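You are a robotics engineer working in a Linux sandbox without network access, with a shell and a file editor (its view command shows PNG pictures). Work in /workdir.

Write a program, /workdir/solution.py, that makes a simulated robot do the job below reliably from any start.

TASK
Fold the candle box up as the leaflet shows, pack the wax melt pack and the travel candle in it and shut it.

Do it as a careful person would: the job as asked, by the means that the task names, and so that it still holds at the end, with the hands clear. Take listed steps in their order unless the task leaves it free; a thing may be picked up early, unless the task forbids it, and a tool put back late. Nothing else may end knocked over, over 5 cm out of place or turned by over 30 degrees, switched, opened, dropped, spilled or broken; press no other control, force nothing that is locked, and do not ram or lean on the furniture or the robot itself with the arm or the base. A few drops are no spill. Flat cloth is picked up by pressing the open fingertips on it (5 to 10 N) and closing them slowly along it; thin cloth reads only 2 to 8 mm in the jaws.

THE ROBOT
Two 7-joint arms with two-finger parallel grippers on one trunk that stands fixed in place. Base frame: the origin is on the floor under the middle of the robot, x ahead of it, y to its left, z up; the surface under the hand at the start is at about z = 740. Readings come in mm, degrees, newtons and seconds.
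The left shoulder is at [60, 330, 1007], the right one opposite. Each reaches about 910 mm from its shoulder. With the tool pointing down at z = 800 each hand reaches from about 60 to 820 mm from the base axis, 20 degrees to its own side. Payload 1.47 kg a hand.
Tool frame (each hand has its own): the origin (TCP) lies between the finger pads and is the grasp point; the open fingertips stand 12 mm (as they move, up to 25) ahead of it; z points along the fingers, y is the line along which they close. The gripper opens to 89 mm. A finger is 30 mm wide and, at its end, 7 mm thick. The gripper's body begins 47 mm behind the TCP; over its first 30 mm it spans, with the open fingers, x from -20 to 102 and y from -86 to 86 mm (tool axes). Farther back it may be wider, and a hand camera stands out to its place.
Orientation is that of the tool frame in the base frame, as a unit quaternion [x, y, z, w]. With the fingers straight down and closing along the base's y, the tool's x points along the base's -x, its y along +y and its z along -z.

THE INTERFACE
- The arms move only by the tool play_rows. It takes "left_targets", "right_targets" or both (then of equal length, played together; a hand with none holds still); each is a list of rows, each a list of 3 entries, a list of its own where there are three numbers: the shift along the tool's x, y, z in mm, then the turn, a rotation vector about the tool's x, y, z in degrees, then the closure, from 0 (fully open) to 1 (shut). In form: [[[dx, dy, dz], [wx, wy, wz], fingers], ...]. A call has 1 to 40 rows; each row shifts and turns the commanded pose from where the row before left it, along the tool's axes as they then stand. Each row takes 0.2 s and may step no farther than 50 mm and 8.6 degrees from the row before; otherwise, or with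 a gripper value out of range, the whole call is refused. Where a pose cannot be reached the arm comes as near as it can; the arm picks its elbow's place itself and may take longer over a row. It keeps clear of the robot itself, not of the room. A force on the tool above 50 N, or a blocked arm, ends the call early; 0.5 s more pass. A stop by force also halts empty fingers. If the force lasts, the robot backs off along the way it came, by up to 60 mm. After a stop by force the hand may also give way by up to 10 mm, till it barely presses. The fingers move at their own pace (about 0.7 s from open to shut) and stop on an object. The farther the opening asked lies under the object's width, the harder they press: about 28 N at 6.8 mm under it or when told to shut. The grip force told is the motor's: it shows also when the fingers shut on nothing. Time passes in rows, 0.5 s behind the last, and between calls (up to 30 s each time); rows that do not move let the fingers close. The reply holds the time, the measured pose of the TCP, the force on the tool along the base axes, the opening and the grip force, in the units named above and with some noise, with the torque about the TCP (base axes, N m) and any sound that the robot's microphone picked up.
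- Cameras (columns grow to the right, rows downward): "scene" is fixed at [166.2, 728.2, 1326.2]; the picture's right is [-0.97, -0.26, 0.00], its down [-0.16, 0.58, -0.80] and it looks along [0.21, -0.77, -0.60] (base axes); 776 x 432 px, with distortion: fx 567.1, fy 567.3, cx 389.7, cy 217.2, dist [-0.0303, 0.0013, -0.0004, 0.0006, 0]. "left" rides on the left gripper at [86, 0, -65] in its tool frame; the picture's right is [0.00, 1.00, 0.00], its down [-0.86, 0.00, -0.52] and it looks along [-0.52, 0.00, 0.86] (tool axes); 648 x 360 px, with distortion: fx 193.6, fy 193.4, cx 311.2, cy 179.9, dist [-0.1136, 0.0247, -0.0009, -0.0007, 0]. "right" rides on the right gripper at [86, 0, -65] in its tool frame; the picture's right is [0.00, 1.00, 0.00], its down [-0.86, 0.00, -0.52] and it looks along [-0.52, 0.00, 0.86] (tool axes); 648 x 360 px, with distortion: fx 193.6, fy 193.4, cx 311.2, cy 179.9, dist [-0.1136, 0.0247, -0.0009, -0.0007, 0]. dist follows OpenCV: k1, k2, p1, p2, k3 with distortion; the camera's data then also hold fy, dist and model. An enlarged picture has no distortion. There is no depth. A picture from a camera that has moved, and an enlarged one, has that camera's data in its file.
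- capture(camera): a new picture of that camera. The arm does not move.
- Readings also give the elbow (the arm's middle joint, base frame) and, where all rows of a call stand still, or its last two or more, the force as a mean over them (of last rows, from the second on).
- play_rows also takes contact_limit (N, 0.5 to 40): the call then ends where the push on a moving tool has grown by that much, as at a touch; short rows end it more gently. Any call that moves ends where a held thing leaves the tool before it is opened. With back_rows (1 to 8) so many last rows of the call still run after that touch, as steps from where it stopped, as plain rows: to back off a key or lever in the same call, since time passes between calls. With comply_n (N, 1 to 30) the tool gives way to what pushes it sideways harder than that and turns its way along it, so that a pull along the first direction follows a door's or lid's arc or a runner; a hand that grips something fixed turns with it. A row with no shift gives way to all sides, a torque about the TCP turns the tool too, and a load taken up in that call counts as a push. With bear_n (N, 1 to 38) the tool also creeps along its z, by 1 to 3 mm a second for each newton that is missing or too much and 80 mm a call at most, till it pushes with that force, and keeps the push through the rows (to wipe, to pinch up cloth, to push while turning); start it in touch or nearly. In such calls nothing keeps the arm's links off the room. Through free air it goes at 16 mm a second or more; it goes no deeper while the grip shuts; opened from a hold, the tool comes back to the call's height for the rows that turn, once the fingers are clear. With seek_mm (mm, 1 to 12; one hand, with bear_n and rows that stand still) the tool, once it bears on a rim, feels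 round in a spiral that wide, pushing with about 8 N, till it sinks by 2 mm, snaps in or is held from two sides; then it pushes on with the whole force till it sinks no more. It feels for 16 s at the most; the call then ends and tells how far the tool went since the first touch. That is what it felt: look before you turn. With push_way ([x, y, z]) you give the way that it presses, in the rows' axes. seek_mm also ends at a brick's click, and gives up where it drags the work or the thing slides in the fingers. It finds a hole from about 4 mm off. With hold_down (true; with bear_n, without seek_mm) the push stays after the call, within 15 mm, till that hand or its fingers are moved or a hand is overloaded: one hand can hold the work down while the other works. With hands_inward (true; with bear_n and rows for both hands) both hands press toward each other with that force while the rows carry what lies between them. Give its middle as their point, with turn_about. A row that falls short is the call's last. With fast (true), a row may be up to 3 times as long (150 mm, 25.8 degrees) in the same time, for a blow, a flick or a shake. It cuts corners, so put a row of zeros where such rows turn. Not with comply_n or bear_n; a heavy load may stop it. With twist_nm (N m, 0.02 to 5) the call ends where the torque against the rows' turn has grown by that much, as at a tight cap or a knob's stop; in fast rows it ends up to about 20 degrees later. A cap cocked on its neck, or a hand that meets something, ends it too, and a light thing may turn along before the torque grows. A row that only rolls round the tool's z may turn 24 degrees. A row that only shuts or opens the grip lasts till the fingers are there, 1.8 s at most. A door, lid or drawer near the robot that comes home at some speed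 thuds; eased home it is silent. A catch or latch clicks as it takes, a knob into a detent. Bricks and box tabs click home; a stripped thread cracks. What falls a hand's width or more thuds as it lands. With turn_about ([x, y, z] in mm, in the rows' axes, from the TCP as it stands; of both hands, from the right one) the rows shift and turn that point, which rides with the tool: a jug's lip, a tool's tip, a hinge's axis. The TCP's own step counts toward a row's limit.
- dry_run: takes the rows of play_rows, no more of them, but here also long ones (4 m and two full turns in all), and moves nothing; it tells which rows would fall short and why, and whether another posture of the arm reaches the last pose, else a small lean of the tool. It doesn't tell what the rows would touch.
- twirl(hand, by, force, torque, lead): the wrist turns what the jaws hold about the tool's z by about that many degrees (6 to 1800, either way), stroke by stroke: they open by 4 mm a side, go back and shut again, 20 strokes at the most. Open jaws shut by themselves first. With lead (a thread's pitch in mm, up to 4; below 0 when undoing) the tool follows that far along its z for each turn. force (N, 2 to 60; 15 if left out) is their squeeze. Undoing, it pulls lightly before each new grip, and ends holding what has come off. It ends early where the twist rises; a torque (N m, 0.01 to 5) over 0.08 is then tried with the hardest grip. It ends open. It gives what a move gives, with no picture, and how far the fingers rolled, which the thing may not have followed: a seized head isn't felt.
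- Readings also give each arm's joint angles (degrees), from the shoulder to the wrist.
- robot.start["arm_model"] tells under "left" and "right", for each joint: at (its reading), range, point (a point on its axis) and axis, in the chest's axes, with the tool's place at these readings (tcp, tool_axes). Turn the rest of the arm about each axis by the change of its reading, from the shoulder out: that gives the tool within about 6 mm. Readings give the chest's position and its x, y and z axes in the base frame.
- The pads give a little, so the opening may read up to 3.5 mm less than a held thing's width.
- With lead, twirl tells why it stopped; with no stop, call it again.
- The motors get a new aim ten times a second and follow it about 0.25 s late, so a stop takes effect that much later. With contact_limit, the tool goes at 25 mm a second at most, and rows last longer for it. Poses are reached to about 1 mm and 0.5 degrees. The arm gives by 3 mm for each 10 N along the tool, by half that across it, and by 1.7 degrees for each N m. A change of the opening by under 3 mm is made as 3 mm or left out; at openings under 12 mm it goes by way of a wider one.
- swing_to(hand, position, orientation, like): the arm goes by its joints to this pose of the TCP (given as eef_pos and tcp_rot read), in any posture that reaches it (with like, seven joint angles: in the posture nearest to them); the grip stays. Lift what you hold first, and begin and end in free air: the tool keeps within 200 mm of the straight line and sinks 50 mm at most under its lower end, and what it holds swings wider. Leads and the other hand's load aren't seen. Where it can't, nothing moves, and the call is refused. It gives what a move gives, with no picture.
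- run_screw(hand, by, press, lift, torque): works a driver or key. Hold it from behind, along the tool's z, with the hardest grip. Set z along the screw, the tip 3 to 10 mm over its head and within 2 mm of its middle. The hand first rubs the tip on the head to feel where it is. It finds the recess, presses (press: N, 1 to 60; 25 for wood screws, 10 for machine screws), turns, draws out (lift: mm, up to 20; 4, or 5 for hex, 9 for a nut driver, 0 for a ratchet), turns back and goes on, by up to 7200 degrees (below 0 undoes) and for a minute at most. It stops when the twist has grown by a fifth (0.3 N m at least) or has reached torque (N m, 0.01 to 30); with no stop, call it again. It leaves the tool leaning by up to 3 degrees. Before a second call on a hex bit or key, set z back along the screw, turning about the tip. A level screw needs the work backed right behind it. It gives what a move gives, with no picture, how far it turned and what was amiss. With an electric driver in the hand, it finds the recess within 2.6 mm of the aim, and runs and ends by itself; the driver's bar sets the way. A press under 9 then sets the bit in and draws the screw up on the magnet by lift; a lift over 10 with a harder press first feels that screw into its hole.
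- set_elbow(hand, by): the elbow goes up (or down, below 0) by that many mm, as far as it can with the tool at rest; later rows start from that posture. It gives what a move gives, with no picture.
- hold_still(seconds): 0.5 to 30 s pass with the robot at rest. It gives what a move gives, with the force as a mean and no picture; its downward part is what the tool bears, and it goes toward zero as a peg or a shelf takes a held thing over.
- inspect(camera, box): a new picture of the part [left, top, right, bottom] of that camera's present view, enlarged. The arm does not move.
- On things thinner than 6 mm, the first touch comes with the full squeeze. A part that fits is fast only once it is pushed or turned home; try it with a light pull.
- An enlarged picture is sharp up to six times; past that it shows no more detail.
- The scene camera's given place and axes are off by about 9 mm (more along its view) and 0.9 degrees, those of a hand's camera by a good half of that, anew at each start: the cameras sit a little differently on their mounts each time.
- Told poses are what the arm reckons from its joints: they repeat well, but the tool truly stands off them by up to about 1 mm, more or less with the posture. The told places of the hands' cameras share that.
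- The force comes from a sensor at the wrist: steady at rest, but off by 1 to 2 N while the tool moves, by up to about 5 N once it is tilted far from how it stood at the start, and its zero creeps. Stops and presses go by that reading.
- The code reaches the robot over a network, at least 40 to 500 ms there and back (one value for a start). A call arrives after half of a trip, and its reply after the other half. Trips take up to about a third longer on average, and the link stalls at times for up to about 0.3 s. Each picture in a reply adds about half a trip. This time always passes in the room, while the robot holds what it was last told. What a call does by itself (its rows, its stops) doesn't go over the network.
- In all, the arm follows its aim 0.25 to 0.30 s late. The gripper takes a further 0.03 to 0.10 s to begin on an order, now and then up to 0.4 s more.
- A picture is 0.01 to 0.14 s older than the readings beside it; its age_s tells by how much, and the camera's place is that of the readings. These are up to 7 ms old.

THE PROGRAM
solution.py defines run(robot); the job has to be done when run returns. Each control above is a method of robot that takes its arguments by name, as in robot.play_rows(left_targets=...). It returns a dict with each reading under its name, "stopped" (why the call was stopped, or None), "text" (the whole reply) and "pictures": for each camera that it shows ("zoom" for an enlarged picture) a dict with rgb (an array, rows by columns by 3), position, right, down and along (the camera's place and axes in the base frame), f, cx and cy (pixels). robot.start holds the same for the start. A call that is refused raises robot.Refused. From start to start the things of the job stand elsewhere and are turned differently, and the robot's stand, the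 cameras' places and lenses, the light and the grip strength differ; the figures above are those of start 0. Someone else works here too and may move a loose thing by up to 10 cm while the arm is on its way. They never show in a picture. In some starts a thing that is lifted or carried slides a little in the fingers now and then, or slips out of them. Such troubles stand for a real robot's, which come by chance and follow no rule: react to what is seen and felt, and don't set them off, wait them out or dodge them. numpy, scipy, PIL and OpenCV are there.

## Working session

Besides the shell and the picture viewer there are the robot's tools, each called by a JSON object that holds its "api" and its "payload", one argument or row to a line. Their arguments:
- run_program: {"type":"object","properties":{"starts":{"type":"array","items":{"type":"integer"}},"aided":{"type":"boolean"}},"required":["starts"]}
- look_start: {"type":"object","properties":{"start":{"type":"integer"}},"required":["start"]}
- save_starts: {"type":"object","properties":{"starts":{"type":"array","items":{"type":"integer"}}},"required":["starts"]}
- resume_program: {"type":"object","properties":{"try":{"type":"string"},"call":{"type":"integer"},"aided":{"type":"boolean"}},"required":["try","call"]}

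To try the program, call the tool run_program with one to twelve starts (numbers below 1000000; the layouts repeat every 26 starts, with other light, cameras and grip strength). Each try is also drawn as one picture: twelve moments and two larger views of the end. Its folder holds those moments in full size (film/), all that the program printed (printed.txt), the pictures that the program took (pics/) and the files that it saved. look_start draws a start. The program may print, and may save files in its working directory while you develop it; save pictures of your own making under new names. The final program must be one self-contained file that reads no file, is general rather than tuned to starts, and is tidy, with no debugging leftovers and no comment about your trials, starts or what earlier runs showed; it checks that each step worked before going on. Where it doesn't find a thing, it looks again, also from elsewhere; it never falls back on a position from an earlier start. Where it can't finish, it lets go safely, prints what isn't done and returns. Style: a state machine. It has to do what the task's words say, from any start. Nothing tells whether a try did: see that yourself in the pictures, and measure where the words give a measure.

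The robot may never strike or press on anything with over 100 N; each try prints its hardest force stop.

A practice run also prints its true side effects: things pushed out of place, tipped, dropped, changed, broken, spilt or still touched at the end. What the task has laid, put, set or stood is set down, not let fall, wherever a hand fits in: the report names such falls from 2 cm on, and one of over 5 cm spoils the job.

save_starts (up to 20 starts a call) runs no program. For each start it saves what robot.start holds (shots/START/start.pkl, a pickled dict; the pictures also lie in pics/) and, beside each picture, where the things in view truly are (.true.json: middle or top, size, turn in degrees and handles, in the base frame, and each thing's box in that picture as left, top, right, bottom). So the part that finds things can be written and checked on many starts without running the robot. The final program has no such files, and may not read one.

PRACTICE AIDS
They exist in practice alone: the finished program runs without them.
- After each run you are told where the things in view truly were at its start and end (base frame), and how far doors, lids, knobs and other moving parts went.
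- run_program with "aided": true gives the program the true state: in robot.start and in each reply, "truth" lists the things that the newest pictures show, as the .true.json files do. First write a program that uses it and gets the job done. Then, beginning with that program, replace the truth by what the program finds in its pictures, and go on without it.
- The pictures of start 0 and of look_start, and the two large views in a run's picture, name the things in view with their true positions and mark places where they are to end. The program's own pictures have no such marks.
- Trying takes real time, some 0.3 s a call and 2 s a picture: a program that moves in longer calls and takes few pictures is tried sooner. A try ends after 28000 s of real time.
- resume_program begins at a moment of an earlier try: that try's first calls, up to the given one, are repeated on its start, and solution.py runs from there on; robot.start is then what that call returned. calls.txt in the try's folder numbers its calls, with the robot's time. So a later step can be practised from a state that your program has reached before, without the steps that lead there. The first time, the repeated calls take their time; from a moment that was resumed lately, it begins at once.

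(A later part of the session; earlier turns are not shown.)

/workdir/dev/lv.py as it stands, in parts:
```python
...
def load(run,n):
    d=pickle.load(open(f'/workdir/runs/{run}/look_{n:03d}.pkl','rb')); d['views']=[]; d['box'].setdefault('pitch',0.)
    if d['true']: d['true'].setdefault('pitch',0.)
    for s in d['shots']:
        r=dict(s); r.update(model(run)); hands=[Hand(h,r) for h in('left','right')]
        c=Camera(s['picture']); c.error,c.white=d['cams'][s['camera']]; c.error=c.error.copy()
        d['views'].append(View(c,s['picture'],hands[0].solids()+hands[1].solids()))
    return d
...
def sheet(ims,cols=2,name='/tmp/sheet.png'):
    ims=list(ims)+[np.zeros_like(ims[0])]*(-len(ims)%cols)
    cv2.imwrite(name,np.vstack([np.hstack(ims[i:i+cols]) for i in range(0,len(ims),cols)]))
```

```bash
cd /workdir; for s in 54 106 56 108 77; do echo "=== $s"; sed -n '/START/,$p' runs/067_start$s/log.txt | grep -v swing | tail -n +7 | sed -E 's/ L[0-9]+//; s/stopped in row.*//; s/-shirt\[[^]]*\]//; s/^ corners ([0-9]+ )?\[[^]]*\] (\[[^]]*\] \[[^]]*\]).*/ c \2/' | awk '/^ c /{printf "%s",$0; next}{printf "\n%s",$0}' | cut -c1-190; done
```

```text
=== 54

#12 t30 K box[0 -2 1 0 0] 
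#13 t33 K K[1.5 -0.4 -1.4]@[-35 217 13]  box[0 -2 1 0 0] 
#14 t36 K K[-0.1 -0.2 -1.9]@[-33 218 13] w8.8 box[0 -2 1 0 0]  c [-21 231 1] [-34 198 1]
#15 t38 F K[-0.2 -0.1 -1.8]@[-33 218 13] w8.8 box[0 -2 1 0 0] 
#16 t41 F w8.8 
#17 t42 K F[-0.4 0.1 -1.9]@[-35 174 11] w8.8  c [-26 230 2] [-34 198 1]
#18 t44 K F[-0.4 0.4 -3.3]@[-35 173 12] K[-0 -0.6 2 ]@[-33 217 32] w8.8 LID=2 FL=2  box[0 -2 1 0 0]  c [-27 228 5] [-35 198 1]
#19 t45 K F[-1.5 1.6 -7 ]@[-36 173 14] K[0.3 -1.2 4.1]@[-33 217 42] w8.8 LID=5 FL=5 box[0 -2 1 0 0]  c [-28 228 11] [-35 198 3]
#20 t47 K F[-1.9 1.9 -8.4]@[-36 173 16] K[0.5 -1.3 4.7]@[-33 218 46] w8.8   c [-29 227 13] [-35 198 5]
#21 t48 K F[-1.9 2.2 -10.2]@[-36 173 17] K[0.7 -1.2 5.3]@[-33 218 51] w8.8 LID=8 FL=7  c [-30 227 17] [-36 199 8]
#22 t50 K F[-2.1 2.7 -12 ]@[-37 173 18] K[0.8 -1.2 6.2]@[-33 217 55] w8.8  c [-30 227 20] [-38 198 10]
#23 t51 K F[-2.2 3.3 -14.7]@[-37 173 20] K[0.9 -1.4 7.9]@[-33 217 62] w8.8 LID=11 FL=10  box[2 1 1 -1 0]  c [-32 227 25] [-38 198 14]
#24 t52 K F[-2.7 3.8 -16.4]@[-38 173 22] K[1.2 -1.2 9 ]@[-33 218 67] w8.8 LID=12 FL=12 box[2 1 1 -1 0]  c [-32 227 28] [-39 198 17]
#25 t54 K F[-3.1 4.3 -18 ]@[-38 173 23] K[1.4 -1.3 9.5]@[-33 218 72] w8.4 FL=15 box[2 1 1 -1 0]  c [-33 229 32] [-40 199 18]
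#26 t55 K F[-1.2 -0.7 -6.3]@[-34 174 14] K[1.6 1 4.4]@[-34 217 80] w8.4 LID=4 FL=14  c [-41 233 53] [-34 201 1]
#27 t56 K F[-1.9 -0.3 -7.6]@[-34 175 15] K[1.5 1.2 5 ]@[-33 217 83] w8.4   c [-40 233 57] [-34 202 3]
#28 t58 K F[-2.1 -0.3 -8.9]@[-35 175 16] K[1.5 1.4 6.4]@[-34 217 88] w8.4 LID=6  c [-40 233 61] [-34 203 4]
#29 t59 K F[-2.3 -0.4 -10.4]@[-35 175 17] K[1.9 1.9 7.3]@[-33 217 93] w8.4   c [-40 233 66] [-34 206 6]
#30 t60 K F[-2.8 -0.4 -11.7]@[-35 176 18] K[1.5 1.5 8.5]@[-34 217 97] w8.4 LID=9 box[-1 2 0 1 0]  c [-40 233 70] [-34 207 9]
#31 t62 K F[-3.3 -0.2 -13.4]@[-36 176 20] K[2 1.9 9.6]@[-33 217 102] w8.4 LID=10 box[-2 2 0 1 0]  c [-40 233 75] [-34 208 11]
#32 t63 K F[-4 -0 -15.3]@[-35 177 21] K[2.3 2.2 10.5]@[-33 217 106] w8.4  box[-2 3 0 1 0]  c [-40 233 79] [-35 210 14]
#33 t64 K F[-4.3 -0.2 -16.7]@[-36 177 23] K[2.4 2.6 11.8]@[-33 217 110] w8.4 LID=13 box[-3 4 0 1 0]  c [-39 232 83] [-35 211 17]
MOST 10.5
end real2270 17:03:53 edge 252.0 (np.float64(-316.0), np.float64(240.0)) {'LID': 13, 'FL': 14}
=== 106

#12 t28 K box[0 -2 1 0 0] 
#13 t30 K F[-0.3 1.6 0.2]@[-37 169 113] K[-0.1 -1.5 -0.6]@[-37 212 14]  box[0 -2 1 0 0] 
#14 t35 K K[-0.1 0.5 -1.7]@[-37 213 13] w8.5  c [-23 234 1] [-35 198 1]
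#15 t36 F K[0 0.6 -1.6]@[-37 213 13] w8.5 
#16 t39 F w8.5 
#17 t40 K w8.5  c [-24 235 1] [-35 199 1]
#18 t41 K w8.5   c [-25 232 1] [-35 199 1]
#19 t42 K F[-0.2 0.7 -3.3]@[-38 169 11] K[-0.2 -0.4 2 ]@[-37 213 43] w8.5 LID=3 FL=3  c [-27 232 6] [-36 198 1]
#20 t44 K F[-0.4 1.4 -5.8]@[-38 169 13] K[-0.2 -0.4 3.4]@[-36 214 52] w8.5 LID=5 FL=6   c [-29 232 12] [-38 200 3]
#21 t45 K F[-0.7 1.7 -8.1]@[-39 169 14] K[-0.1 -0.1 4.1]@[-36 214 58] w8.5 LID=7 FL=8  c [-30 232 16] [-38 200 6]
#22 t46 K F[-0.9 2 -9.2]@[-40 169 15] K[0.2 -0.3 4.9]@[-36 213 62] w8.5  c [-31 232 19] [-39 200 8]
#23 t47 K F[-0.7 2.4 -10.9]@[-40 169 17] K[0 -0.4 5.8]@[-37 213 67] w8.5 LID=10 FL=10  box[1 1 1 -2 0]  c [-32 233 23] [-40 200 10]
#24 t48 K F[-1.3 2.9 -12.7]@[-40 169 18] K[0.3 0.2 7.1]@[-36 213 71] w8.5 box[2 2 1 -2 0]  c [-33 232 27] [-40 200 12]
#25 t49 K F[-1.4 2.9 -13.7]@[-41 170 19] K[0.6 -0.2 7.1]@[-37 213 75] w8.5 LID=12 FL=12 box[2 3 1 -2 0]  c [-33 234 30] [-40 200 14]
#26 t50 K F[-2 3.5 -15.5]@[-41 170 20] K[0.9 0.1 8.6]@[-37 213 80] w8.5 LID=14  box[2 3 1 -2 0]  c [-34 234 34] [-40 202 17]
#27 t55 K F[-0.6 -0.2 -15 ]@[-40 172 21] K[1.8 -0.9 7.5]@[-37 213 86] w8.5 FL=18 box[-1 5 1 -1 0]  c [-44 249 45] [-40 209 18]
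#28 t56 K F[-1.9 0.8 -15 ]@[-40 172 20] K[2 0.7 8.5]@[-37 213 90] w8.1 FL=20 box[-1 4 1 0 0]  c [-39 240 54] [-39 208 17]
#29 t60 K F[-1.2 -0.8 -15.8]@[-40 173 22] K[2.2 0.6 8.6]@[-37 213 95] w8.1 LID=15 FL=22  box[-4 5 1 0 0]  c [-39 242 58] [-40 213 19]
#30 t64 K F[-1.9 -1 -17.5]@[-40 174 23] K[2.2 0.2 9.4]@[-37 213 100] w8.1 LID=17 box[-5 6 1 1 0]  c [-40 243 64] [-39 213 22]
#31 t68 K F[-1.5 -1.8 -15.4]@[-39 174 21] K[1.7 1.8 9.2]@[-37 213 104] w8.1 LID=15 FL=9 box[-18 5 0 7 0]  c [-36 239 69] [-33 216 19]
#32 t72 K F[-2.1 -1.4 -17.5]@[-40 174 23] K[1.6 1.5 10.5]@[-37 213 109] w8.1 LID=17  box[-19 5 0 7 0]  c [-36 239 74] [-34 216 23]
MOST 9.4
end real2538 17:08:19 edge 248.0 (np.float64(-316.0), np.float64(240.0)) {'LID': 17, 'FL': 9}
=== 56

#12 t30 K K[0 -1.7 -1 ]@[35 233 11]  
#13 t39 K K[-0.7 -0.3 -1.9]@[36 231 11] w8.5 box[0 -4 1 -3 0]  c [75 239 1] [46 216 1]
#14 t40 F K[-0.6 -0.4 -2.1]@[36 231 11] w8.5 box[0 -4 1 -3 0] 
#15 t43 F w8.5 box[0 -4 1 -3 0] 
#16 t44 K F[-1.2 0.2 -3 ]@[35 188 12] K[0.2 -0.6 1.9]@[37 230 21] w8.1 LID=2 FL=4 box[-1 -4 1 -3 0]  c [75 240 2] [47 216 1]
#17 t46 K F[-1.7 0.8 -5 ]@[35 189 14] K[0.6 -0.3 3.9]@[36 231 30] w8.1 LID=4 FL=8  box[-1 -3 1 -3 0]  c [73 240 2] [48 217 2]
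#18 t47 K F[-1.4 0.7 -5.9]@[35 189 14] K[-0.2 -0.5 3.8]@[36 231 36] w7.6 box[-1 -3 1 -3 0]  c [73 240 2] [48 217 2]
#19 t49 K F[-0.7 -0.3 -2.6]@[35 189 11] K[-0.3 -0.1 2 ]@[36 230 42] w3.7 LID=2 FL=4 box[-1 -3 1 -3 0]  c [76 240 1] [47 216 1]
#20 t51 K F[-1.4 0.6 -7 ]@[34 189 15] K[-0.2 0.2 4.9]@[36 231 51] w3.7 LID=5 box[-1 -2 1 -3 0]  c [75 240 2] [47 217 3]
#21 t52 K F[-1.5 1 -8.7]@[34 190 17] K[0.1 0.1 6.2]@[36 230 56] w3.7 FL=6 box[-1 -2 1 -3 0]  c [74 241 2] [47 217 7]
#22 t53 K F[-2 1.1 -10.5]@[34 190 19] K[0.4 -0 7.3]@[36 231 60] w3.7 LID=8  box[-1 -1 1 -3 0]  c [72 241 2] [47 218 10]
#23 t55 K F[-1.6 1 -12.2]@[33 191 21] K[0.3 0.2 8.5]@[36 230 65] w3.7 LID=10 FL=8 box[-1 0 1 -3 0]  c [69 241 2] [47 218 13]
#24 t56 K F[-2 1.4 -14.3]@[33 191 23] K[0.6 0.2 9.7]@[36 230 70] w3.7 FL=10 box[-2 1 1 -3 0]  c [64 241 2] [46 218 15]
#25 t57 K F[-2.5 1.7 -15.8]@[33 192 25] K[0.3 0.1 10.9]@[36 230 76] w3.7 LID=13 FL=11 box[-2 2 0 -3 0]  c [58 239 2] [46 219 19]
#26 t58 K F[-2.2 1.6 -17.7]@[32 193 27] K[0.6 0.5 12.2]@[36 231 80] w3.7 LID=14  box[-2 3 1 -3 0]  c [57 239 6] [45 220 21]
#27 t60 K F[-2.5 1 -19.1]@[32 193 29] K[1.2 0.5 13.3]@[35 230 85] w3.7 FL=13 candle[627 176 754] box[-3 5 1 -3 0]  c [55 238 11] [48 225 25]
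#28 t61 K F[-2.8 2.1 -20 ]@[32 193 29] K[1.7 0 13.4]@[36 230 89] w3.7 LID=16 box[-3 5 1 -3 0]  c [53 239 13] [49 228 31]
#29 t62 K F[-2.8 2.1 -21.9]@[32 194 31] K[1.3 0.2 14.8]@[36 230 94] w3.7 LID=18 FL=15  box[-3 6 1 -3 0]  c [52 239 18] [49 229 35]
#30 t64 K F[-3.1 1.8 -23.4]@[32 194 32] K[1.6 0.7 15.9]@[36 231 98] w3.7 box[-4 7 1 -3 0]  c [52 240 21] [49 229 38]
#31 t65 K F[-3.6 2.3 -25.2]@[32 195 34] K[1.7 0.7 17.4]@[37 230 102] w3.7 LID=20 box[-4 8 1 -3 0]  c [52 242 25] [49 230 41]
#32 t66 K F[-3.7 2.3 -26.5]@[32 195 36] K[1.8 0.5 18.4]@[37 230 107] w3.7  box[-5 10 1 -3 0]  c [51 242 29] [47 232 45]
MOST 17.4
end real2450 17:06:31 edge 300.0 (np.float64(-216.0), np.float64(336.0)) {'LID': 20, 'FL': 15}
=== 108

#12 t27 K K[0.6 -1.1 -1.3]@[36 232 11] box[2 -1 1 0 0] 
#13 t30 K K[-0.8 -0.7 -2.7]@[38 230 11] w6.0 box[1 -4 1 -3 0]  c [77 238 1] [47 215 1]
#14 t32 F K[-0.5 -0.2 -2.7]@[37 230 11] w6.0 box[1 -4 1 -3 0] 
#15 t34 F K[-0.2 -0.2 -1.5]@[37 230 11] w6.0 box[0 -4 1 -3 0] 
#16 t36 K F[-0.6 0 -3 ]@[38 188 12] K[0.3 -0 2 ]@[38 230 20] w6.0 LID=2 FL=4 box[0 -3 1 -3 0]  c [75 239 2] [48 216 1]
#17 t37 K F[-1.3 0.9 -6.2]@[37 188 15] K[0.7 -0.1 4.1]@[37 230 30] w6.0 LID=5 FL=9 box[0 -2 1 -3 0]  c [74 240 2] [49 217 3]
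#18 t38 K F[-1.5 1.4 -7.9]@[37 189 17] K[0.9 -0.2 4.9]@[38 230 34] w6.0 FL=12 box[0 -2 1 -3 0]  c [75 240 2] [49 217 5]
#19 t39 K F[-0.9 2.1 -7.7]@[37 188 16] K[0.5 -2.4 4.7]@[37 231 40] w6.0 FL=18 box[0 -2 1 -3 0]  c [74 240 2] [49 216 4]
#20 t40 K F[0.6 -0.1 -5.2]@[36 188 15] K[-0.7 0.1 3.7]@[37 229 44] w5.7 FL=9 box[0 -2 0 -3 0]  c [71 240 2] [49 216 1]
#21 t41 K F[0.7 -0.1 -6.7]@[36 189 16] K[-0.8 0.6 4.7]@[37 230 50] w5.7  box[0 -2 1 -3 0]  c [67 241 2] [48 216 3]
#22 t42 K F[0.6 0.2 -8.1]@[36 189 18] K[-0.5 0.7 5.7]@[37 230 54] w5.7 LID=7 FL=11 box[0 -2 0 -4 0]  c [63 242 2] [47 217 6]
#23 t43 K F[0.1 0.2 -9.8]@[35 190 20] K[0 1 6.7]@[38 230 59] w5.7 LID=9 box[0 -1 1 -4 0]  c [61 242 5] [47 218 9]
#24 t44 K F[0.1 0.2 -11.2]@[35 190 21] K[-0.1 1 8 ]@[37 230 63] w5.7 FL=13  box[0 0 1 -4 0]  c [60 242 9] [46 219 11]
#25 t45 K F[-0.2 0.4 -12.6]@[35 191 23] K[-0 1.4 9.1]@[37 230 68] w5.7 LID=12 box[0 1 1 -4 0]  c [59 242 14] [46 219 14]
#26 t49 K F[0.5 -1.1 -14.6]@[34 192 26] K[0.6 1 9.4]@[37 229 75] w5.7 LID=14 FL=17 candle[627 176 754] box[-1 3 1 -4 0]  c [59 239 23] [49 224 21]
#27 t53 K F[0.2 -0.6 -16.5]@[34 193 28] K[0.9 1.5 10.7]@[37 230 80] w5.7 LID=15 FL=19  box[-2 5 1 -4 0]  c [58 237 30] [49 227 28]
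#28 t57 K F[0.4 -1.1 -17.3]@[34 193 29] K[0.8 1.1 10.6]@[37 230 85] w5.7 FL=22 box[-3 6 1 -3 0]  c [57 237 35] [50 230 30]
#29 t62 K F[0.2 -0.9 -19 ]@[34 193 30] K[0.9 1.1 12.2]@[37 229 89] w6.0 LID=18 FL=24 box[-6 8 1 -3 0]  c [58 238 38] [50 230 34]
#30 t66 K F[-0.1 -0.7 -20.2]@[33 194 32] K[1.1 1.2 12.9]@[37 229 94] w6.0 LID=20  candle[632 177 754] box[-7 10 1 -2 0]  c [57 238 42] [50 231 38]
#31 t70 K F[0.2 -0.9 -22.1]@[33 194 34] K[1 1.5 14 ]@[37 229 99] w6.0 LID=21 FL=25 box[-10 12 1 -2 0]  c [56 237 46] [50 232 41]
#32 t74 K F[-0.2 -0.5 -23.8]@[32 195 35] K[1 1.3 14.8]@[37 229 103] w6.0 LID=23 box[-12 14 1 -1 0]  c [55 238 50] [50 232 45]
#33 t78 K F[-0.2 -0.3 -24.7]@[32 195 37] K[1.2 1.4 15.7]@[37 230 108] w5.7 LID=25  candle[637 178 754] box[-13 19 1 0 0]  c [54 238 54] [49 234 51]
MOST 14.8
end real3006 17:15:29 edge 300.0 (np.float64(-216.0), np.float64(340.0)) {'LID': 25, 'FL': 25}
=== 77

#12 t27 K K[0.6 0.1 -3.5]@[-67 206 11]  
#13 t31 K K[1.1 0.3 -5 ]@[-66 207 12] w9.6  box[7 1 1 -2 0]  c [-53 220 1] [-71 185 1]
#14 t32 F K[0.7 -0.3 -5.2]@[-65 207 12] w9.6 box[7 1 1 -3 0] 
#15 t35 F K[0 -0.1 -3.4]@[-66 207 12] w9.6 box[8 2 1 -3 0] 
#16 t36 K F[-0.6 -0.2 -3.8]@[-45 165 12] K[0.6 0.6 2 ]@[-65 207 21] w9.3 LID=4 box[8 3 1 -3 0]  c [-54 221 7] [-69 186 1]
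#17 t38 K F[-1 -0 -8.1]@[-46 166 15] K[0.3 1.3 4.2]@[-66 207 31] w9.3 LID=8  box[8 4 1 -3 0]  c [-56 221 15] [-69 187 5]
#18 t39 K F[-1.6 0.3 -9.5]@[-46 166 16] K[0.6 1.1 5.1]@[-65 207 35] w9.3 LID=9 box[7 5 1 -3 0]  c [-56 221 18] [-70 186 7]
#19 t40 K F[-1.9 0.1 -11.8]@[-47 166 18] K[0.3 1 6.2]@[-65 207 42] w9.3 LID=11 box[7 5 1 -3 0]  c [-57 221 22] [-72 187 10]
#20 t41 K F[-1.8 0 -13.1]@[-47 167 19] K[0.7 1.3 7.2]@[-65 207 46] w9.3 LID=13  box[7 6 1 -3 0]  c [-58 220 25] [-73 187 12]
#21 t42 K F[-2.1 0.5 -15 ]@[-47 167 20] K[0.4 1.5 8.2]@[-65 207 51] w9.3 LID=14 box[7 7 1 -3 0]  c [-58 220 29] [-73 187 14]
#22 t43 K F[-2.3 1.2 -16.9]@[-48 167 22] K[0.8 1.7 9.3]@[-65 207 55] w9.3 LID=16 box[7 7 1 -3 0]  c [-59 220 32] [-73 186 17]
#23 t45 K F[-3.1 1.5 -19.4]@[-48 167 23] K[0.8 0.8 11.2]@[-65 207 60] w9.3 LID=18  box[5 7 1 -3 0]  c [-59 220 36] [-74 187 19]
#24 t46 K F[-3.7 1.3 -21.6]@[-49 168 25] K[1.2 1.6 11.3]@[-65 207 65] w9.3 LID=20 box[5 8 1 -3 0]  c [-59 220 40] [-73 187 22]
#25 t47 K F[-3.3 2 -22.8]@[-49 168 26] K[2 2 12]@[-65 207 70] w9.3 LID=22 box[4 9 1 -3 0]  c [-59 219 43] [-73 188 24]
#26 t48 K F[-4.7 2.2 -25.4]@[-49 168 28] K[2.1 1.9 13.4]@[-65 207 75] w9.3 LID=24  box[3 10 1 -3 0]  c [-59 219 47] [-73 188 27]
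#27 t49 K F[-3.8 1.8 -26.3]@[-49 169 29] K[1.9 1.2 14.7]@[-65 207 80] w9.3 box[2 11 1 -3 0]  c [-59 219 50] [-73 189 29]
#28 t50 K F[-4.2 1 -27.2]@[-50 170 30] K[2.3 0.9 16.4]@[-65 207 84] w9.3 LID=26 box[1 12 1 -2 0]  c [-60 220 51] [-73 189 30]
#29 t51 K F[-4.4 2.1 -27.6]@[-50 170 30] K[2.9 0.9 18.7]@[-65 208 87] w9.3 box[1 12 1 -2 0]  c [-60 220 53] [-74 190 31]
#30 t52 K F[-4.5 1.9 -27.9]@[-50 170 31] K[2.7 0.4 19.2]@[-65 208 92] w8.7 FL=2  box[0 13 0 -2 0]  c [-60 220 53] [-74 190 32]
#31 t54 K F[-4 1.8 -27.8]@[-50 170 30] K[2.4 0.6 18.3]@[-65 207 98] w8.1 box[0 13 1 -2 0]  c [-60 220 54] [-74 190 32]
#32 t55 K F[-2.5 -0.7 -25.2]@[-50 170 29] K[1.2 -1.1 13 ]@[-66 208 105] w7.2 RW=4 FL=10 box[0 13 1 -2 0]  c [-60 221 51] [-74 190 31]
#33 t56 K F[-2.2 0.6 -23.5]@[-50 168 27] K[1.2 0.3 11 ]@[-66 208 110] w6.9 FL=8 box[0 13 1 -2 0]  c [-58 222 49] [-72 192 29]
MOST 19.2
end real2317 17:03:58 edge 248.0 (np.float64(-320.0), np.float64(236.0)) {'LID': 26, 'FL': 8, 'RW': 4}
```

```bash
cd /workdir && for s in 80 134; do tail -n 12 runs/067_start$s/log.txt | cut -c1-200; tail -n 9 runs/067_start$s/calls.txt | cut -c1-200; done; ls runs/067_start80; grep -l "broke the call" runs/*/log.txt runs/*/printed.txt 2>/dev/null; python - <<'E'
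import glob,pickle,numpy as np
for r in sorted(glob.glob('runs/0[56]*')):
    L=sorted(glob.glob(r+'/look_*.pkl'))
    if len(L)<3: continue
    def shirt(fs):
        for f in fs:
            t=pickle.load(open(f,'rb'))['truth'].get('yellow t-shirt')
            if t and 'own_corners' in t: return t
    if not any(k in r for k in ('058','059','060','061','065_start28','065_start29','065_start3','065_start41','065_start51')): continue
    a,b=shirt(L[:4]),shirt(L[::-1][:2])
    if a and b:
        d=np.linalg.norm(np.subtract(a['own_corners'],b['own_corners']),axis=1)
        if d.max()>15: print(r,d.round(),np.subtract(b['centre'],a['centre']),np.linalg.norm(np.subtract(a['neck'],b['neck'])).round())
E
```

```text
snag -34.55283151784176 210.90213609037733
 corners [-8 324 2] [-14 233 1] [-36 199 1] [-43 381 1] mid [390 336 768]
#12 t28 K 
#13 t31 K F[-0 1.6 0.4]@[-35 167 113] K[-0.3 -2.7 -0.6]@[-35 210 13] stopped in row 10 (left hand): the force on the tool changed by as much as was asked (hand on the other arm); the commanded pose n
#14 play_rows REFUSED play_rows was refused: the controller broke the call off; the robot may have moved
#14 t46 L1039 K 
#15 t48 L1040 K 
#16 t49 L1041 K 
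#17 t50 L1039 F 
#18 t52 L1040 F 
#19 t53 L1041 F 
end real1034 16:42:54 edge 248.0 (np.float64(-328.0), np.float64(236.0)) {}
11 26.9 s play_rows
12 28.3 s play_rows
13 31.2 s play_rows
14 45.8 s play_rows
15 47.5 s play_rows
16 49.1 s play_rows
17 50.5 s play_rows
18 52.2 s play_rows
19 53.4 s play_rows
snag 38.33566463837934 231.77018991916543
 corners [118 329 2] [87 243 2] [57 217 1] [101 394 1] mid [440 436 768]
#11 t26 K 
#12 t29 K K[0.4 -1.5 -0.2]@[37 232 12] stopped in row 10 (left hand): the force on the tool changed by as much as was asked (hand on the other arm); the commanded pose n
#13 play_rows REFUSED play_rows was refused: the controller broke the call off; the robot may have moved
#13 t42 L1039 K box[-2 -1 1 -2 0] 
#14 t44 L1040 K box[-2 -1 1 -2 0] 
#15 t46 L1041 K box[-2 -1 1 -2 0] 
#16 t47 L1039 F box[-2 -1 1 -2 0] 
#17 t49 L1040 F box[-2 -1 1 -2 0] 
#18 t50 L1041 F box[-2 -1 1 -2 0] 
end real992 16:42:11 edge 300.0 (np.float64(-220.0), np.float64(336.0)) {}
10 24.4 s play_rows
11 25.8 s play_rows
12 28.8 s play_rows
13 42.4 s play_rows
14 44.0 s play_rows
15 45.6 s play_rows
16 47.1 s play_rows
17 48.9 s play_rows
18 50.0 s play_rows
calls.txt
film
film.png
log.txt
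look_001.pkl
look_002.pkl
pics
printed.txt
solution.py
state_000.pkl
runs/067_start134/log.txt
runs/067_start80/log.txt
runs/067_start134/printed.txt
runs/067_start80/printed.txt
runs/058_start5 [ 34.  46. 117.  65.] [ 15. -93.  -8.] 110.0
runs/059_start2 [ 31.  39. 113.  10.] [ -5. -28.  -8.] 27.0
runs/059_start3 [ 1.  3. 27.  0.] [ 0. -4. -4.] 0.0
runs/059_start5 [ 4. 12. 90. 10.] [  8. -21.  -7.] 8.0
runs/060_start2 [39. 67. 33. 35.] [-6. 35. -1.] 12.0
runs/060_start25 [25. 16. 16. 21.] [-8. 22. -2.] 10.0
runs/060_start5 [41. 55. 53. 25.] [-20.  28.  -3.] 27.0
runs/061_start15 [ 2. 23. 27.  0.] [ 4. -1.  0.] 2.0
runs/065_start28 [147. 111. 136. 164.] [  39. -195.   -6.] 264.0
runs/065_start29 [ 4. 28. 16.  0.] [ 3.  5. -1.] 2.0
runs/065_start30 [ 1. 40. 11.  2.] [ 3.  4. -3.] 6.0
runs/065_start41 [ 1. 53. 13.  5.] [11. 16. -1.] 5.0
runs/065_start51 [98. 22. 21.  5.] [-15.  -7.  -7.] 33.0
```

```bash
cd /workdir && for s in 132 82; do echo "=== $s"; sed -n '/START/,$p' runs/067_start$s/log.txt | grep -v swing | tail -n +13 | sed -E 's/ L[0-9]+//; s/stopped in row.*//; s/-shirt\[[^]]*\]//; s/^ corners ([0-9]+ )?\[[^]]*\] (\[[^]]*\] \[[^]]*\]).*/ c \2/' | awk '/^ c /{printf "%s",$0; next}{printf "\n%s",$0}' | cut -c1-170; done; python - <<'E'
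import cv2,numpy as np
t=[]
for s in (54,132,56,77):
    for h in ('left','right'):
        im=cv2.imread(f'/workdir/runs/067_start{s}/x_up_{h}.png'); im=cv2.resize(im[0:330,130:500],None,fx=1.1,fy=1.1,interpolation=cv2.INTER_CUBIC); cv2.putText(im,f'{s} {h}',(5,14),0,.5,(0,0,255),1); t.append(im)
cv2.imwrite('/tmp/sheet.png',np.vstack([np.hstack(t[0::2]),np.hstack(t[1::2])]))
E
for d in runs/061_*; do grep -H -B3 -A1 "passed its limit" $d/log.txt | cut -c1-210 | head -6; done
```

```text
=== 132

#17 t43 K F[0.4 -0.3 -1.7]@[-31 163 11] w4.5  c [-20 231 2] [-35 199 1]
#18 t45 K F[0.6 -0.3 -2.3]@[-31 163 11] w4.5 LID=2  c [-31 228 4] [-34 199 1]
#19 t46 K F[0.7 0.3 -4.6]@[-31 163 12] K[-0.5 -0 2.1]@[-49 206 35] w4.5 LID=4 FL=2  c [-38 228 8] [-35 199 1]
#20 t48 K F[0.8 0.3 -6.6]@[-32 163 14] K[-0.6 -0.2 3.3]@[-55 206 43] w4.5 LID=6 FL=4   c [-44 228 13] [-36 200 4]
#21 t49 K F[0.8 0.1 -9.1]@[-33 163 16] K[-1 -0.6 4.1]@[-61 206 50] w4.5 LID=8 FL=6 box[2 1 1 -1 0]  c [-51 229 19] [-38 202 7]
#22 t51 K F[1.2 0.5 -8.5]@[-33 163 15] K[-1.1 -0.6 3.4]@[-65 206 54] w4.5 FL=9  box[3 1 1 -1 0]  c [-60 235 17] [-41 203 5]
#23 t52 K F[0.8 0.5 -8.8]@[-33 163 16] K[-0.8 -0.5 3.8]@[-67 206 59] w3.9 box[3 0 1 -1 0]  c [-61 233 20] [-41 204 6]
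#24 t53 K F[1.3 0.6 -8.5]@[-33 163 15] K[-1 -0.5 3.3]@[-71 207 63] w3.9 box[4 0 1 -1 0]  c [-58 239 19] [-43 203 5]
#25 t54 K F[0.6 0.2 -3.9]@[-31 162 11] K[-0.4 0.7 2.7]@[-75 206 68] w3.9 LID=2 FL=0  box[6 0 1 -1 0]  c [-64 233 28] [-40 205 2]
#26 t56 K F[0.7 0.2 -5.4]@[-31 163 12] K[-1.1 0.5 3.1]@[-79 206 75] w3.9 LID=4 box[6 1 0 -2 0]  c [-67 227 35] [-46 205 6]
#27 t57 K F[1.1 0.3 -6.5]@[-32 163 13] K[-0.9 0.5 3.8]@[-82 206 78] w3.9 box[6 1 0 -2 0]  c [-68 227 38] [-49 206 8]
#28 t58 K F[0.8 0.3 -7.9]@[-32 163 14] K[-1.3 0.7 4.2]@[-85 206 82] w3.9 LID=6  box[7 2 0 -2 0]  c [-70 227 42] [-51 207 11]
#29 t60 K F[0.9 -0.1 -8.9]@[-33 163 16] K[-1.3 0.8 5.3]@[-88 206 86] w3.9 LID=8 box[7 2 0 -3 0]  c [-72 225 47] [-53 207 14]
#30 t61 K F[1.3 0 -10.5]@[-34 163 17] K[-1.6 0.7 6.1]@[-91 206 90] w3.9 box[8 3 0 -3 0]  c [-74 226 51] [-57 208 17]
MOST 5.048157226871343
end real1849 16:56:52 edge 248.0 (np.float64(-312.0), np.float64(236.0)) {'LID': 8, 'FL': 0}
=== 82
 c [71 241 2] [46 217 1]
#17 t43 K F[-0.9 -2.7 -5.1]@[38 190 13] K[0.4 2.6 2.9]@[38 243 26] w6.0 LID=3 FL=3  box[-3 0 1 -2 0]  c [70 245 2] [47 218 1]
#18 t44 K F[-0.9 -3.3 -6.1]@[38 191 15] K[0.7 3.1 3.3]@[38 246 30] w6.0 LID=4 box[-5 5 1 -1 0]  c [70 248 2] [49 222 2]
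#19 t45 K F[-0.8 -4.2 -7.7]@[38 192 16] K[0.3 3.8 4.4]@[38 248 34] w6.0 box[-6 7 0 -1 0]  c [68 249 2] [50 224 5]
#20 t46 K F[-0.6 -3.7 -7.7]@[37 191 17] K[0.4 2.9 4 ]@[38 253 37] w6.0 LID=8 FL=5  candle[627 176 754] box[-6 15 1 -1 0]  c [65 252 2] [50 230 6]
#21 t47 K F[-0.9 -4 -9.1]@[37 192 18] K[0.6 4.1 5.5]@[38 254 42] w6.0 LID=9 box[-7 17 1 -1 0]  c [64 253 2] [50 232 9]
#22 t48 K F[-0.7 -4.2 -9.9]@[37 192 19] K[0.2 4.5 5.9]@[38 257 45] w6.0 box[-8 21 1 -1 0]  c [63 256 2] [51 235 12]
#23 t50 K F[-0.8 -3.6 -10 ]@[36 192 19] K[0.3 2.7 5.2]@[39 261 50] w6.0 LID=12  box[-8 27 1 -1 0]  c [63 259 5] [52 240 15]
#24 t51 K F[-0.8 -3.5 -11.1]@[36 192 21] K[0.3 4.1 6.2]@[38 264 54] w6.0 LID=14 box[-8 29 1 -1 0]  c [63 259 8] [52 242 18]
#25 t52 K F[-1 -2.6 -10.9]@[36 192 20] K[-0.1 2.5 5 ]@[38 268 58] w6.0 LID=16 box[-7 37 1 -1 0]  c [64 260 14] [52 249 22]
#26 t53 K F[-0.7 -2.9 -11.3]@[36 192 21] K[0.1 4.1 5.8]@[38 270 62] w6.0 LID=18 box[-8 39 1 -1 0]  c [63 259 19] [52 250 26]
#27 t54 K F[-0.5 -1.6 -8.1]@[36 190 16] K[0.1 0.9 2.9]@[36 275 68] w6.0 LID=22 FL=1  box[-7 53 1 -2 0]  c [59 267 23] [42 265 41]
#28 t56 K F[-0.5 -1.4 -6.9]@[36 190 15] K[0.1 0.8 3.6]@[37 281 75] w6.0 LID=24 box[-8 62 0 -1 0]  c [58 273 30] [43 271 48]
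#29 t57 K F[-0.5 -1.7 -6.6]@[37 190 15] K[0 0.7 3.5]@[37 283 79] w6.0 BW=3  box[-7 66 0 -1 0]  c [59 276 33] [44 274 51]
#30 t58 K F[-0.3 -1.2 -5.3]@[37 189 13] K[0 1 2.9]@[38 287 83] w6.0 box[-7 72 0 -1 0]  c [61 281 37] [44 279 56]
#31 t59 K F[0 -2.4 -4.6]@[37 190 13] K[-0 1.8 2.9]@[37 293 91] w6.0 BW=7 FL=-2  box[-6 80 0 -2 0]  c [62 287 44] [43 283 64]
MOST 7.417157242085569
end real2210 17:02:29 edge 300.0 (np.float64(-212.0), np.float64(336.0)) {'LID': 24, 'FL': -2, 'BW': 7}
runs/061_start2/log.txt-#56 t85 L1138 K F[-3.5 -4.6 -29.6]@[-37 191 7] K[1 6.6 18.5]@[-31 248 98] w7.5 -shirt[375 339 783] box[-12 15 1 8 0] 
runs/061_start2/log.txt-#57 t87 L1138 K F[-0.2 -4.6 -28.4]@[-41 190 7] K[-3.6 3.5 17.1]@[-55 235 97] w7.5 -shirt[384 337 783] box[-11 13 1 7 0] 
runs/061_start2/log.txt-#58 t88 L1138 K F[-0.6 -3.9 -28.7]@[-41 190 6] K[1.7 3.5 17.5]@[-32 235 98] w7.5 -shirt[378 335 783] box[-11 13 1 7 0] 
runs/061_start2/log.txt:#59 t89 L1139 K F[-2.3 4.8 -15.7]@[-43 183 3] w1.7 RW=0 LID=0 RBE=45 BW=47 FL=17 LBE=59 FW=-16 -shirt[376 338 769] box[-17 33 47 10 47] the right forearm leant on something, up to 10 N; 
runs/061_start2/log.txt:FAILED stopped in row 4 (right hand): the force on the tool passed its limit at 61 N (the readings are from after the stop); the commanded pose is now the measured one
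runs/061_start2/log.txt-#60 t91 L1020 K F[-1.4 0.5 -3.2]@[-44 182 6] LID=-2 RBE=44 BW=43 LBE=57 box[-17 28 43 10 41] 
runs/061_start25/log.txt-#20 t42 L1128 F w8.8 box[5 6 1 -3 0] 
runs/061_start25/log.txt-#21 t44 L1129 Fbear F[-2 2.1 -7.5]@[-50 180 6] w8.8 box[3 8 1 -3 0] 
runs/061_start25/log.txt-#22 t47 L1129 Fbear F[-7 6.1 -29.7]@[-53 183 4] w8.8 RW=4 FL=2 box[0 10 1 -3 0] 
runs/061_start25/log.txt:#23 t47 L1134 K F[-0.1 1 -3.5]@[-57 185 6] w8.8 RW=1 RBE=19 BW=11 LBE=19 box[-12 4 13 0 11] stopped in row 1 (right hand): the force on the tool passed its limit at 50 N (the readings a
runs/061_start25/log.txt:FAILED stopped in row 1 (right hand): the force on the tool passed its limit at 50 N (the readings are from after the stop); the commanded pose is now the measured one
runs/061_start25/log.txt-#24 t49 L1020 K F[0.5 0.5 -3.8]@[-57 186 7] box[-12 4 14 0 11] 
runs/061_start4/log.txt-#16 t34 L1127 K F[0.7 -1.7 -1.3]@[35 150 111] w6.5 -shirt[442 437 766] box[1 5 1 -4 0] 
runs/061_start4/log.txt-#17 t36 L1128 F F[0.6 -1.7 -1.5]@[35 199 11] w6.5 box[1 5 1 -4 0] 
runs/061_start4/log.txt-#18 t37 L1129 Fbear F[-0.5 -1.1 -6.1]@[35 199 6] K[0.6 0.4 2.1]@[38 238 15] w6.5 FL=4 box[0 5 1 -4 0] 
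runs/061_start4/log.txt:#19 t39 L1129 Fbear F[0.8 -2.5 -9.3]@[25 206 14] w2.8 w6.5 FL=15 LID=-128 LBE=111 BW=125 RBE=30 LFE=-45 FW=-4 candle[671 198 754] box[-97 111 17 31 14] heard: thud; stopped in row 7 (rig
runs/061_start4/log.txt:FAILED stopped in row 7 (right hand): the force on the tool passed its limit at 75 N (the readings are from after the stop); the commanded pose is now the measured one
runs/061_start4/log.txt-#20 t41 L1020 K F[1.2 -2.3 -4.3]@[25 206 11] FL=11 LID=-53 LBE=57 BW=68 RBE=32 LFE=-52 box[-116 74 29 30 26] 
```

View /tmp/sheet.png

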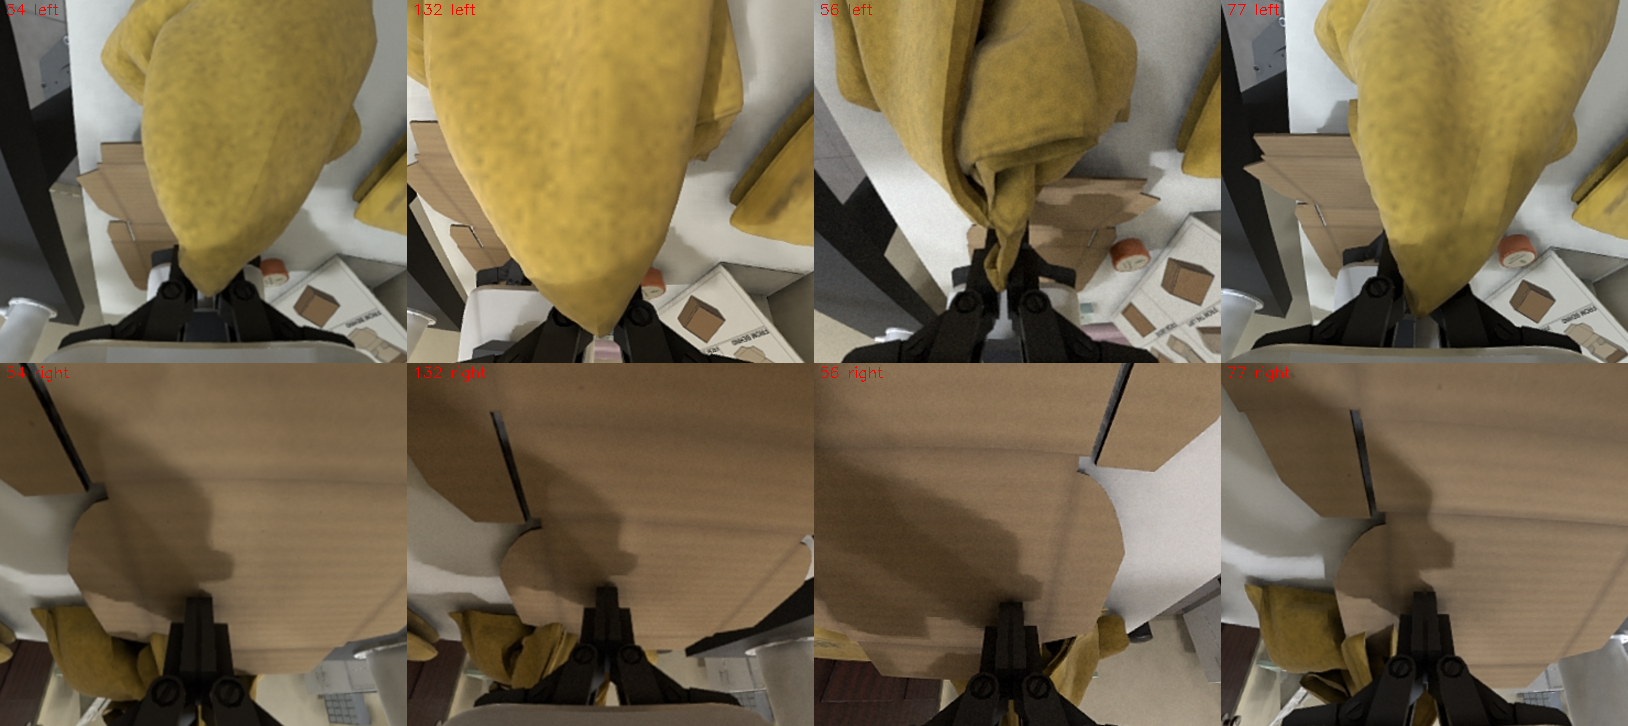

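```bash
cd /workdir
for s in 29 31 41; do echo "=== $s"; awk '/== free_blank/{c=1} /== crease_far/{c=0} c' runs/065_start$s/log.txt | grep -vE "swing|L1189|L10[34]" | sed -E 's/ L[0-9]+//; s/stopped in row.*//; s/ F\[[^]]*\]@/ F@/; s/rq\[[^]]*\]//' | cut -c1-130; done; sed -n 10,60p src/p2_vision.py
```

```text
=== 29
== free_blank #49 t108 real311 [434 196 740]
 loc9 0.89 [1.3 0.8 -0.3] 
#56 t123 K box[-2 -1 1 0 0] 
#57 t124 K w2.9 RS=77 
#58 t126 F w2.9 
#59 t128 F F@[7 -146 7] w2.9 
#60 t131 F F@[7 -146 7] w7.5 w2.9 
#61 t133 F F@[3 -155 16] w7.3 K[1.3 2.5 -0.3]@[72 -11 16] w2.9 FW=3 box[-1 -2 2 0 1] 
#62 t135 K F@[2 -156 17] w7.3 K[0.7 1.8 0.2]@[78 0 16] w3.1 IW=2 WT=2 box[5 9 1 0 0] 
#63 t136 K F@[3 -155 16] w7.3 K[1.5 4.2 0.1]@[82 10 16] w3.1 box[10 18 2 1 1] 
#64 t138 K F@[4 -153 16] w7.3 K[3 7.3 -0.1]@[87 18 17] w3.1 box[14 25 3 1 1] 
#65 t139 K w7.3 w2.9 IW=-0 WT=-0 FW=1 box[18 37 1 0 0] 
#66 t141 K w7.3 w2.9 box[23 46 1 0 0] 
#67 t142 K w7.3 w2.9 box[29 58 1 0 0] 
#68 t144 K w7.3 w2.9 box[34 68 1 0 0] 
#69 t146 K w7.3 w2.9 box[39 80 1 0 0] 
#70 t147 K w7.3 w2.9 box[45 90 1 0 0] 
#71 t149 K w7.3 w2.9 box[51 101 1 0 0] 
#72 t150 K w7.3 w2.9 box[56 111 1 0 0] 
#73 t152 F w7.3 w2.9 -shirt[444 294 771] 
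#74 t154 FK RS=74 
#75 t156 FK -shirt[443 291 767] 
=== 31
== free_blank #49 t92 real352 [393 302.5 740 ]
 loc9 0.77 [2.9 -0.3 0.4] 
#56 t107 K box[-3 0 1 0 0] 
#57 t108 K w2.7 RS=79 
#58 t109 F w2.7 
#59 t112 F F@[-63 -153 11] w2.7 -shirt[391 382 763] 
#60 t115 F F@[-62 -153 12] w7.0 w2.7 -shirt[385 377 762] 
#61 t117 F F@[-68 -162 19] w6.6 K[1.2 1.2 -0.1]@[71 -10 15] w2.7 -shirt[385 383 764] box[-1 0 2 0 1] 
#62 t118 K w6.6 w2.7 FW=1 box[9 8 1 0 0] 
#63 t120 K w6.6 w2.7 box[16 18 1 0 0] 
#64 t121 K w6.6 w2.7 box[24 26 1 0 0] 
#65 t123 K w6.6 w2.7 box[32 35 1 0 0] 
#66 t124 K w6.6 w2.7 box[40 44 1 0 0] 
#67 t126 K w6.6 w2.7 box[48 52 1 0 0] 
#68 t127 K w6.6 w2.7 box[56 61 1 0 0] 
#69 t129 K w6.6 w2.7 box[65 70 1 1 0] 
#70 t130 K w6.6 w2.7 t pack[598 -200 752] box[73 79 1 1 0] 
#71 t132 K w6.6 w2.7 t pack[602 -207 752] box[81 88 1 1 0] 
#72 t133 K w6.6 w2.7 t pack[605 -214 752] box[90 97 1 1 0] 
#73 t135 F w6.6 w2.7 -shirt[386 392 767] 
#74 t137 FK RS=74 
#75 t138 FK WALL+20 [-57 30 108 145 -50 45 146]
=== 41
== free_blank #48 t104 real375 [439.2 250.4 740 ]
 loc9 0.90 [0.6 0.1 -0.1] 
#55 t120 K 
#56 t122 K w2.7 RS=76 
#57 t123 F w2.7 
#58 t126 F F@[53 -143 12] w2.7 
#59 t130 F F@[55 -143 11] w6.1 w3.1 FW=1 -shirt[440 332 765] 
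#60 t132 F w6.1 w2.7 -shirt[442 338 766] 
#61 t133 K F@[53 -153 20] w6.1 K[-1.1 4.1 -0.3]@[76 0 16] w3.1 box[4 8 1 1 0] 
#62 t135 K F@[54 -150 20] w6.1 K[-1 8.6 -0.7]@[78 9 17] w3.1 box[6 17 2 2 1] 
#63 t136 K F@[54 -149 20] w6.1 K[-0.7 10.6 -0.6]@[79 12 17] w3.1 box[7 20 3 2 1] 
#64 t138 K F@[54 -149 20] w6.1 K[-0.5 11.6 -0.9]@[80 17 18] w3.1 box[7 24 4 2 1] 
#65 t139 K F@[54 -147 19] w6.1 K[-0.2 13.7 -1.1]@[80 21 19] w3.1 box[8 28 4 2 2] 
#66 t141 K F@[54 -146 19] w6.1 K[0.4 15.6 -1.2]@[81 24 20] w3.1 -shirt[441 334 765] box[8 31 5 2 2] 
#67 t142 K F@[55 -145 19] w6.1 K[0.8 17.3 -1.4]@[82 28 20] w3.1 IW=-2 box[9 35 5 2 3] 
#68 t143 K F@[55 -144 19] w6.1 K[1 18.1 -1.3]@[83 33 20] w3.1 BW=2 LID=2 box[10 39 6 2 3] 
#69 t145 K F@[55 -144 19] w6.1 K[1.3 19.6 -1.5]@[83 37 21] w3.1 FW=-1 box[10 42 6 3 4] 
#70 t146 K F@[55 -143 19] w6.1 K[1.8 21.1 -1.8]@[84 40 21] w3.1 box[11 46 6 3 4] 
#71 t148 K F@[55 -144 19] w6.1 K[1.5 20.1 -1.9]@[85 46 21] w3.1 box[12 51 6 3 4] 
#72 t149 K F@[56 -143 19] w6.1 K[1.7 20.9 -2 ]@[85 51 21] w3.1 -shirt[441 330 764] box[13 55 6 3 5] 
#73 t150 K F@[56 -142 19] w6.1 K[2 22.2 -1.8]@[86 55 22] w3.1 box[13 60 7 3 5] 
#74 t152 K F@[56 -141 18] w6.1 K[2.6 25 -2.5]@[87 59 22] w3.1 WT=-2 FW=-2 box[14 63 8 3 5] 
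#75 t153 K F@[57 -139 18] w6.1 K[3.4 27.6 -3.1]@[88 61 23] w3.1 box[15 65 8 3 6] 
#76 t154 K F@[57 -138 18] w6.1 K[3.2 29.8 -4.1]@[88 65 24] w3.1 FW=-4 BW=3 -shirt[440 326 764] box[15 67 9 3 6] 
#77 t156 K F@[57 -138 18] w6.1 K[4.3 30 -3.5]@[89 71 24] w3.1 RS=75 box[16 68 10 3 6] 
#78 t157 K F@[57 -137 18] w6.1 K[5.1 29.8 -3.3]@[89 75 24] w3.1 LID=3 box[16 69 10 3 7] 
#79 t158 K F@[57 -137 18] w6.1 K[4.5 29.7 -3.2]@[90 80 24] w3.1 box[18 69 10 3 7] 
#80 t160 K F@[58 -137 18] w6.1 K[5.7 29.9 -3.4]@[90 85 24] w3.1 box[18 69 10 3 7] 
#81 t161 K F@[58 -137 18] w6.1 K[5.6 29.8 -3.4]@[91 90 24] w3.1 box[19 69 10 3 7] 
#82 t163 K F@[58 -137 18] w6.1 K[5.2 29.7 -2.4]@[92 96 24] w3.1 FW=-6 box[20 70 11 3 7] 
#83 t164 K F@[58 -137 18] w6.1 K[5.8 29.8 -2.4]@[93 101 23] w3.1 box[21 70 11 3 7] 
#84 t166 K w6.1 K[-1 -3.8 -8.7]@[85 83 18] w2.7 BW=2 FW=-1 LID=0 LBE=2 -shirt[443 335 764] box[12 56 2 1 2] 
#85 t168 F w6.1 K[-0.7 -3 -8.5]@[69 -5 18] w2.7 -shirt[444 341 768] box[-3 -33 2 0 2] 
#86 t171 FK RS=73 box[-4 -32 1 0 0] 
#87 t173 FK box[-4 -32 1 0 0] 
FAILED the cloth did not come off the blank
== free_blank #93 t183 real2146 [439.2 250.4 740 ]
 loc10 0.93 [0.7 2 -0.2] 
#100 t193 K box[-1 -2 1 0 0] 
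#101 t195 K w2.7 RS=77 box[0 -2 1 0 0] 
#102 t197 F w2.7 box[0 -2 1 0 0] 
#103 t200 F F@[37 -230 12] w2.7 -shirt[443 337 762] box[0 -2 1 0 0] 
#104 t204 F F@[40 -231 12] w9.5 w2.7 box[0 -2 1 0 0] 
#105 t206 F w9.2 w2.7 -shirt[446 345 765] box[0 -2 1 0 0] 
#106 t208 K w9.2 w2.7 box[2 10 1 0 0] 
#107 t209 K w9.2 w2.7 box[4 23 1 0 0] 
#108 t211 K w9.2 w2.7 box[5 34 1 0 0] 
#109 t213 K w9.2 w2.7 box[8 47 1 0 0] 
#110 t215 K w9.2 K[0.2 1.4 -2.3]@[83 49 15] w2.7 BW=0 box[10 58 1 0 0] 
#111 t216 K w9.2 w2.7 box[12 70 1 0 0] 
#112 t218 K w9.2 w2.7 box[14 81 1 0 0] 
#113 t220 K w9.2 K[0.5 1.2 -3 ]@[88 86 14] w2.7 box[16 94 1 0 0] 
#114 t222 K w9.2 K[0.4 1.3 -2.5]@[90 97 15] w3.1 box[18 105 1 0 0] 
#115 t224 K w9.2 K[0.1 1.5 -3 ]@[93 109 15] w2.7 box[21 117 1 0 0] 
#116 t225 K w9.2 K[0.7 1.3 -3.4]@[95 122 14] w2.7 box[22 130 0 0 0] 
#117 t227 F w9.2 K[0.1 0.8 -2.6]@[73 -8 14] w2.7 -shirt[449 353 772] 
#118 t229 FK RS=73 -shirt[450 353 767] 
#119 t231 FK 
FRONT_MIDDLE = -60.5            # middle of the doubled front wall

Panel = namedtuple("Panel", "name parent hinge outward outline")


def symmetric(*half):
    return [*half, *((-x, y) for x, y in reversed(half))]


def box_panels():
    """The flat blank's convex panels, parents first; each folds upward about its hinge."""
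    panels = [
        Panel("floor", None, None, None, symmetric((69, -64), (69, 64))),
        Panel("front", "floor", (0, -64), -Y, symmetric((70.5, -103), (70.5, -64))),
        Panel("top", "front", (0, -103), -Y, symmetric((66, -110), (66, -103))),
        Panel("inner", "top", (0, -110), -Y, symmetric((63, -148), (66, -110))),
        Panel("back", "floor", (0, 64), Y, symmetric((70.5, 64), (70.5, 103))),
        Panel("lid", "back", (0, 103), Y, symmetric((64.4, 103), (64.4, 221))),
        Panel("flap", "lid", (0, 221), Y, symmetric((58.5, 221), (58.5, 236), (47.5, 251)))]
    wing = [(0, 6), (5, 8), (12, 12), (19, 20), (26, 30), (31, 40), (31, 98), (0, 109)]
    for side, s in (("near", 1), ("far", -1)):
        def flipped(*points):
            return [(s * x, y) for x, y in points]
        panels += [
            Panel(side, "floor", (s * 69, 0), s * X,
                  flipped((69, -60.7), (108.5, -60.7), (108.5, 60.7), (69, 60.7))),
            Panel(side + " front ear", side, (0, -60.7), -Y,
                  flipped((71.5, -60.7), (71.5, -111), (96.5, -111), (106.5, -92), (106.5, -60.7))),
            Panel(side + " back ear", side, (0, 60.7), Y,
                  flipped((71.5, 60.7), (71.5, 107), (97.5, 107), (106.5, 89), (106.5, 60.7))),
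            Panel(side + " wing", "lid", (s * 64.4, 0), s * X,
                  flipped(*((64.4 + depth, 103 + along) for depth, along in wing))),
            Panel(side + " tab", "inner", None, None,
                  flipped((19.5, -148), (19.5, -151.3), (56, -151.3), (56, -148)))]
    return panels


def prism(outline, height):
    return np.array([(x, y, z) for z in (0, height) for x, y in outline], float)


PANELS = box_panels()
SLABS = [prism(panel.outline, 2 * HALF) for panel in PANELS]
HINGES = [panel.name for panel in PANELS if panel.hinge is not None]


def box_axes(box):
    """The box frame's axes; they are left-handed when the lid lies to the robot's left."""
    return turn(UP, box["yaw"]) * (box["mirror"], 1, 1)
```

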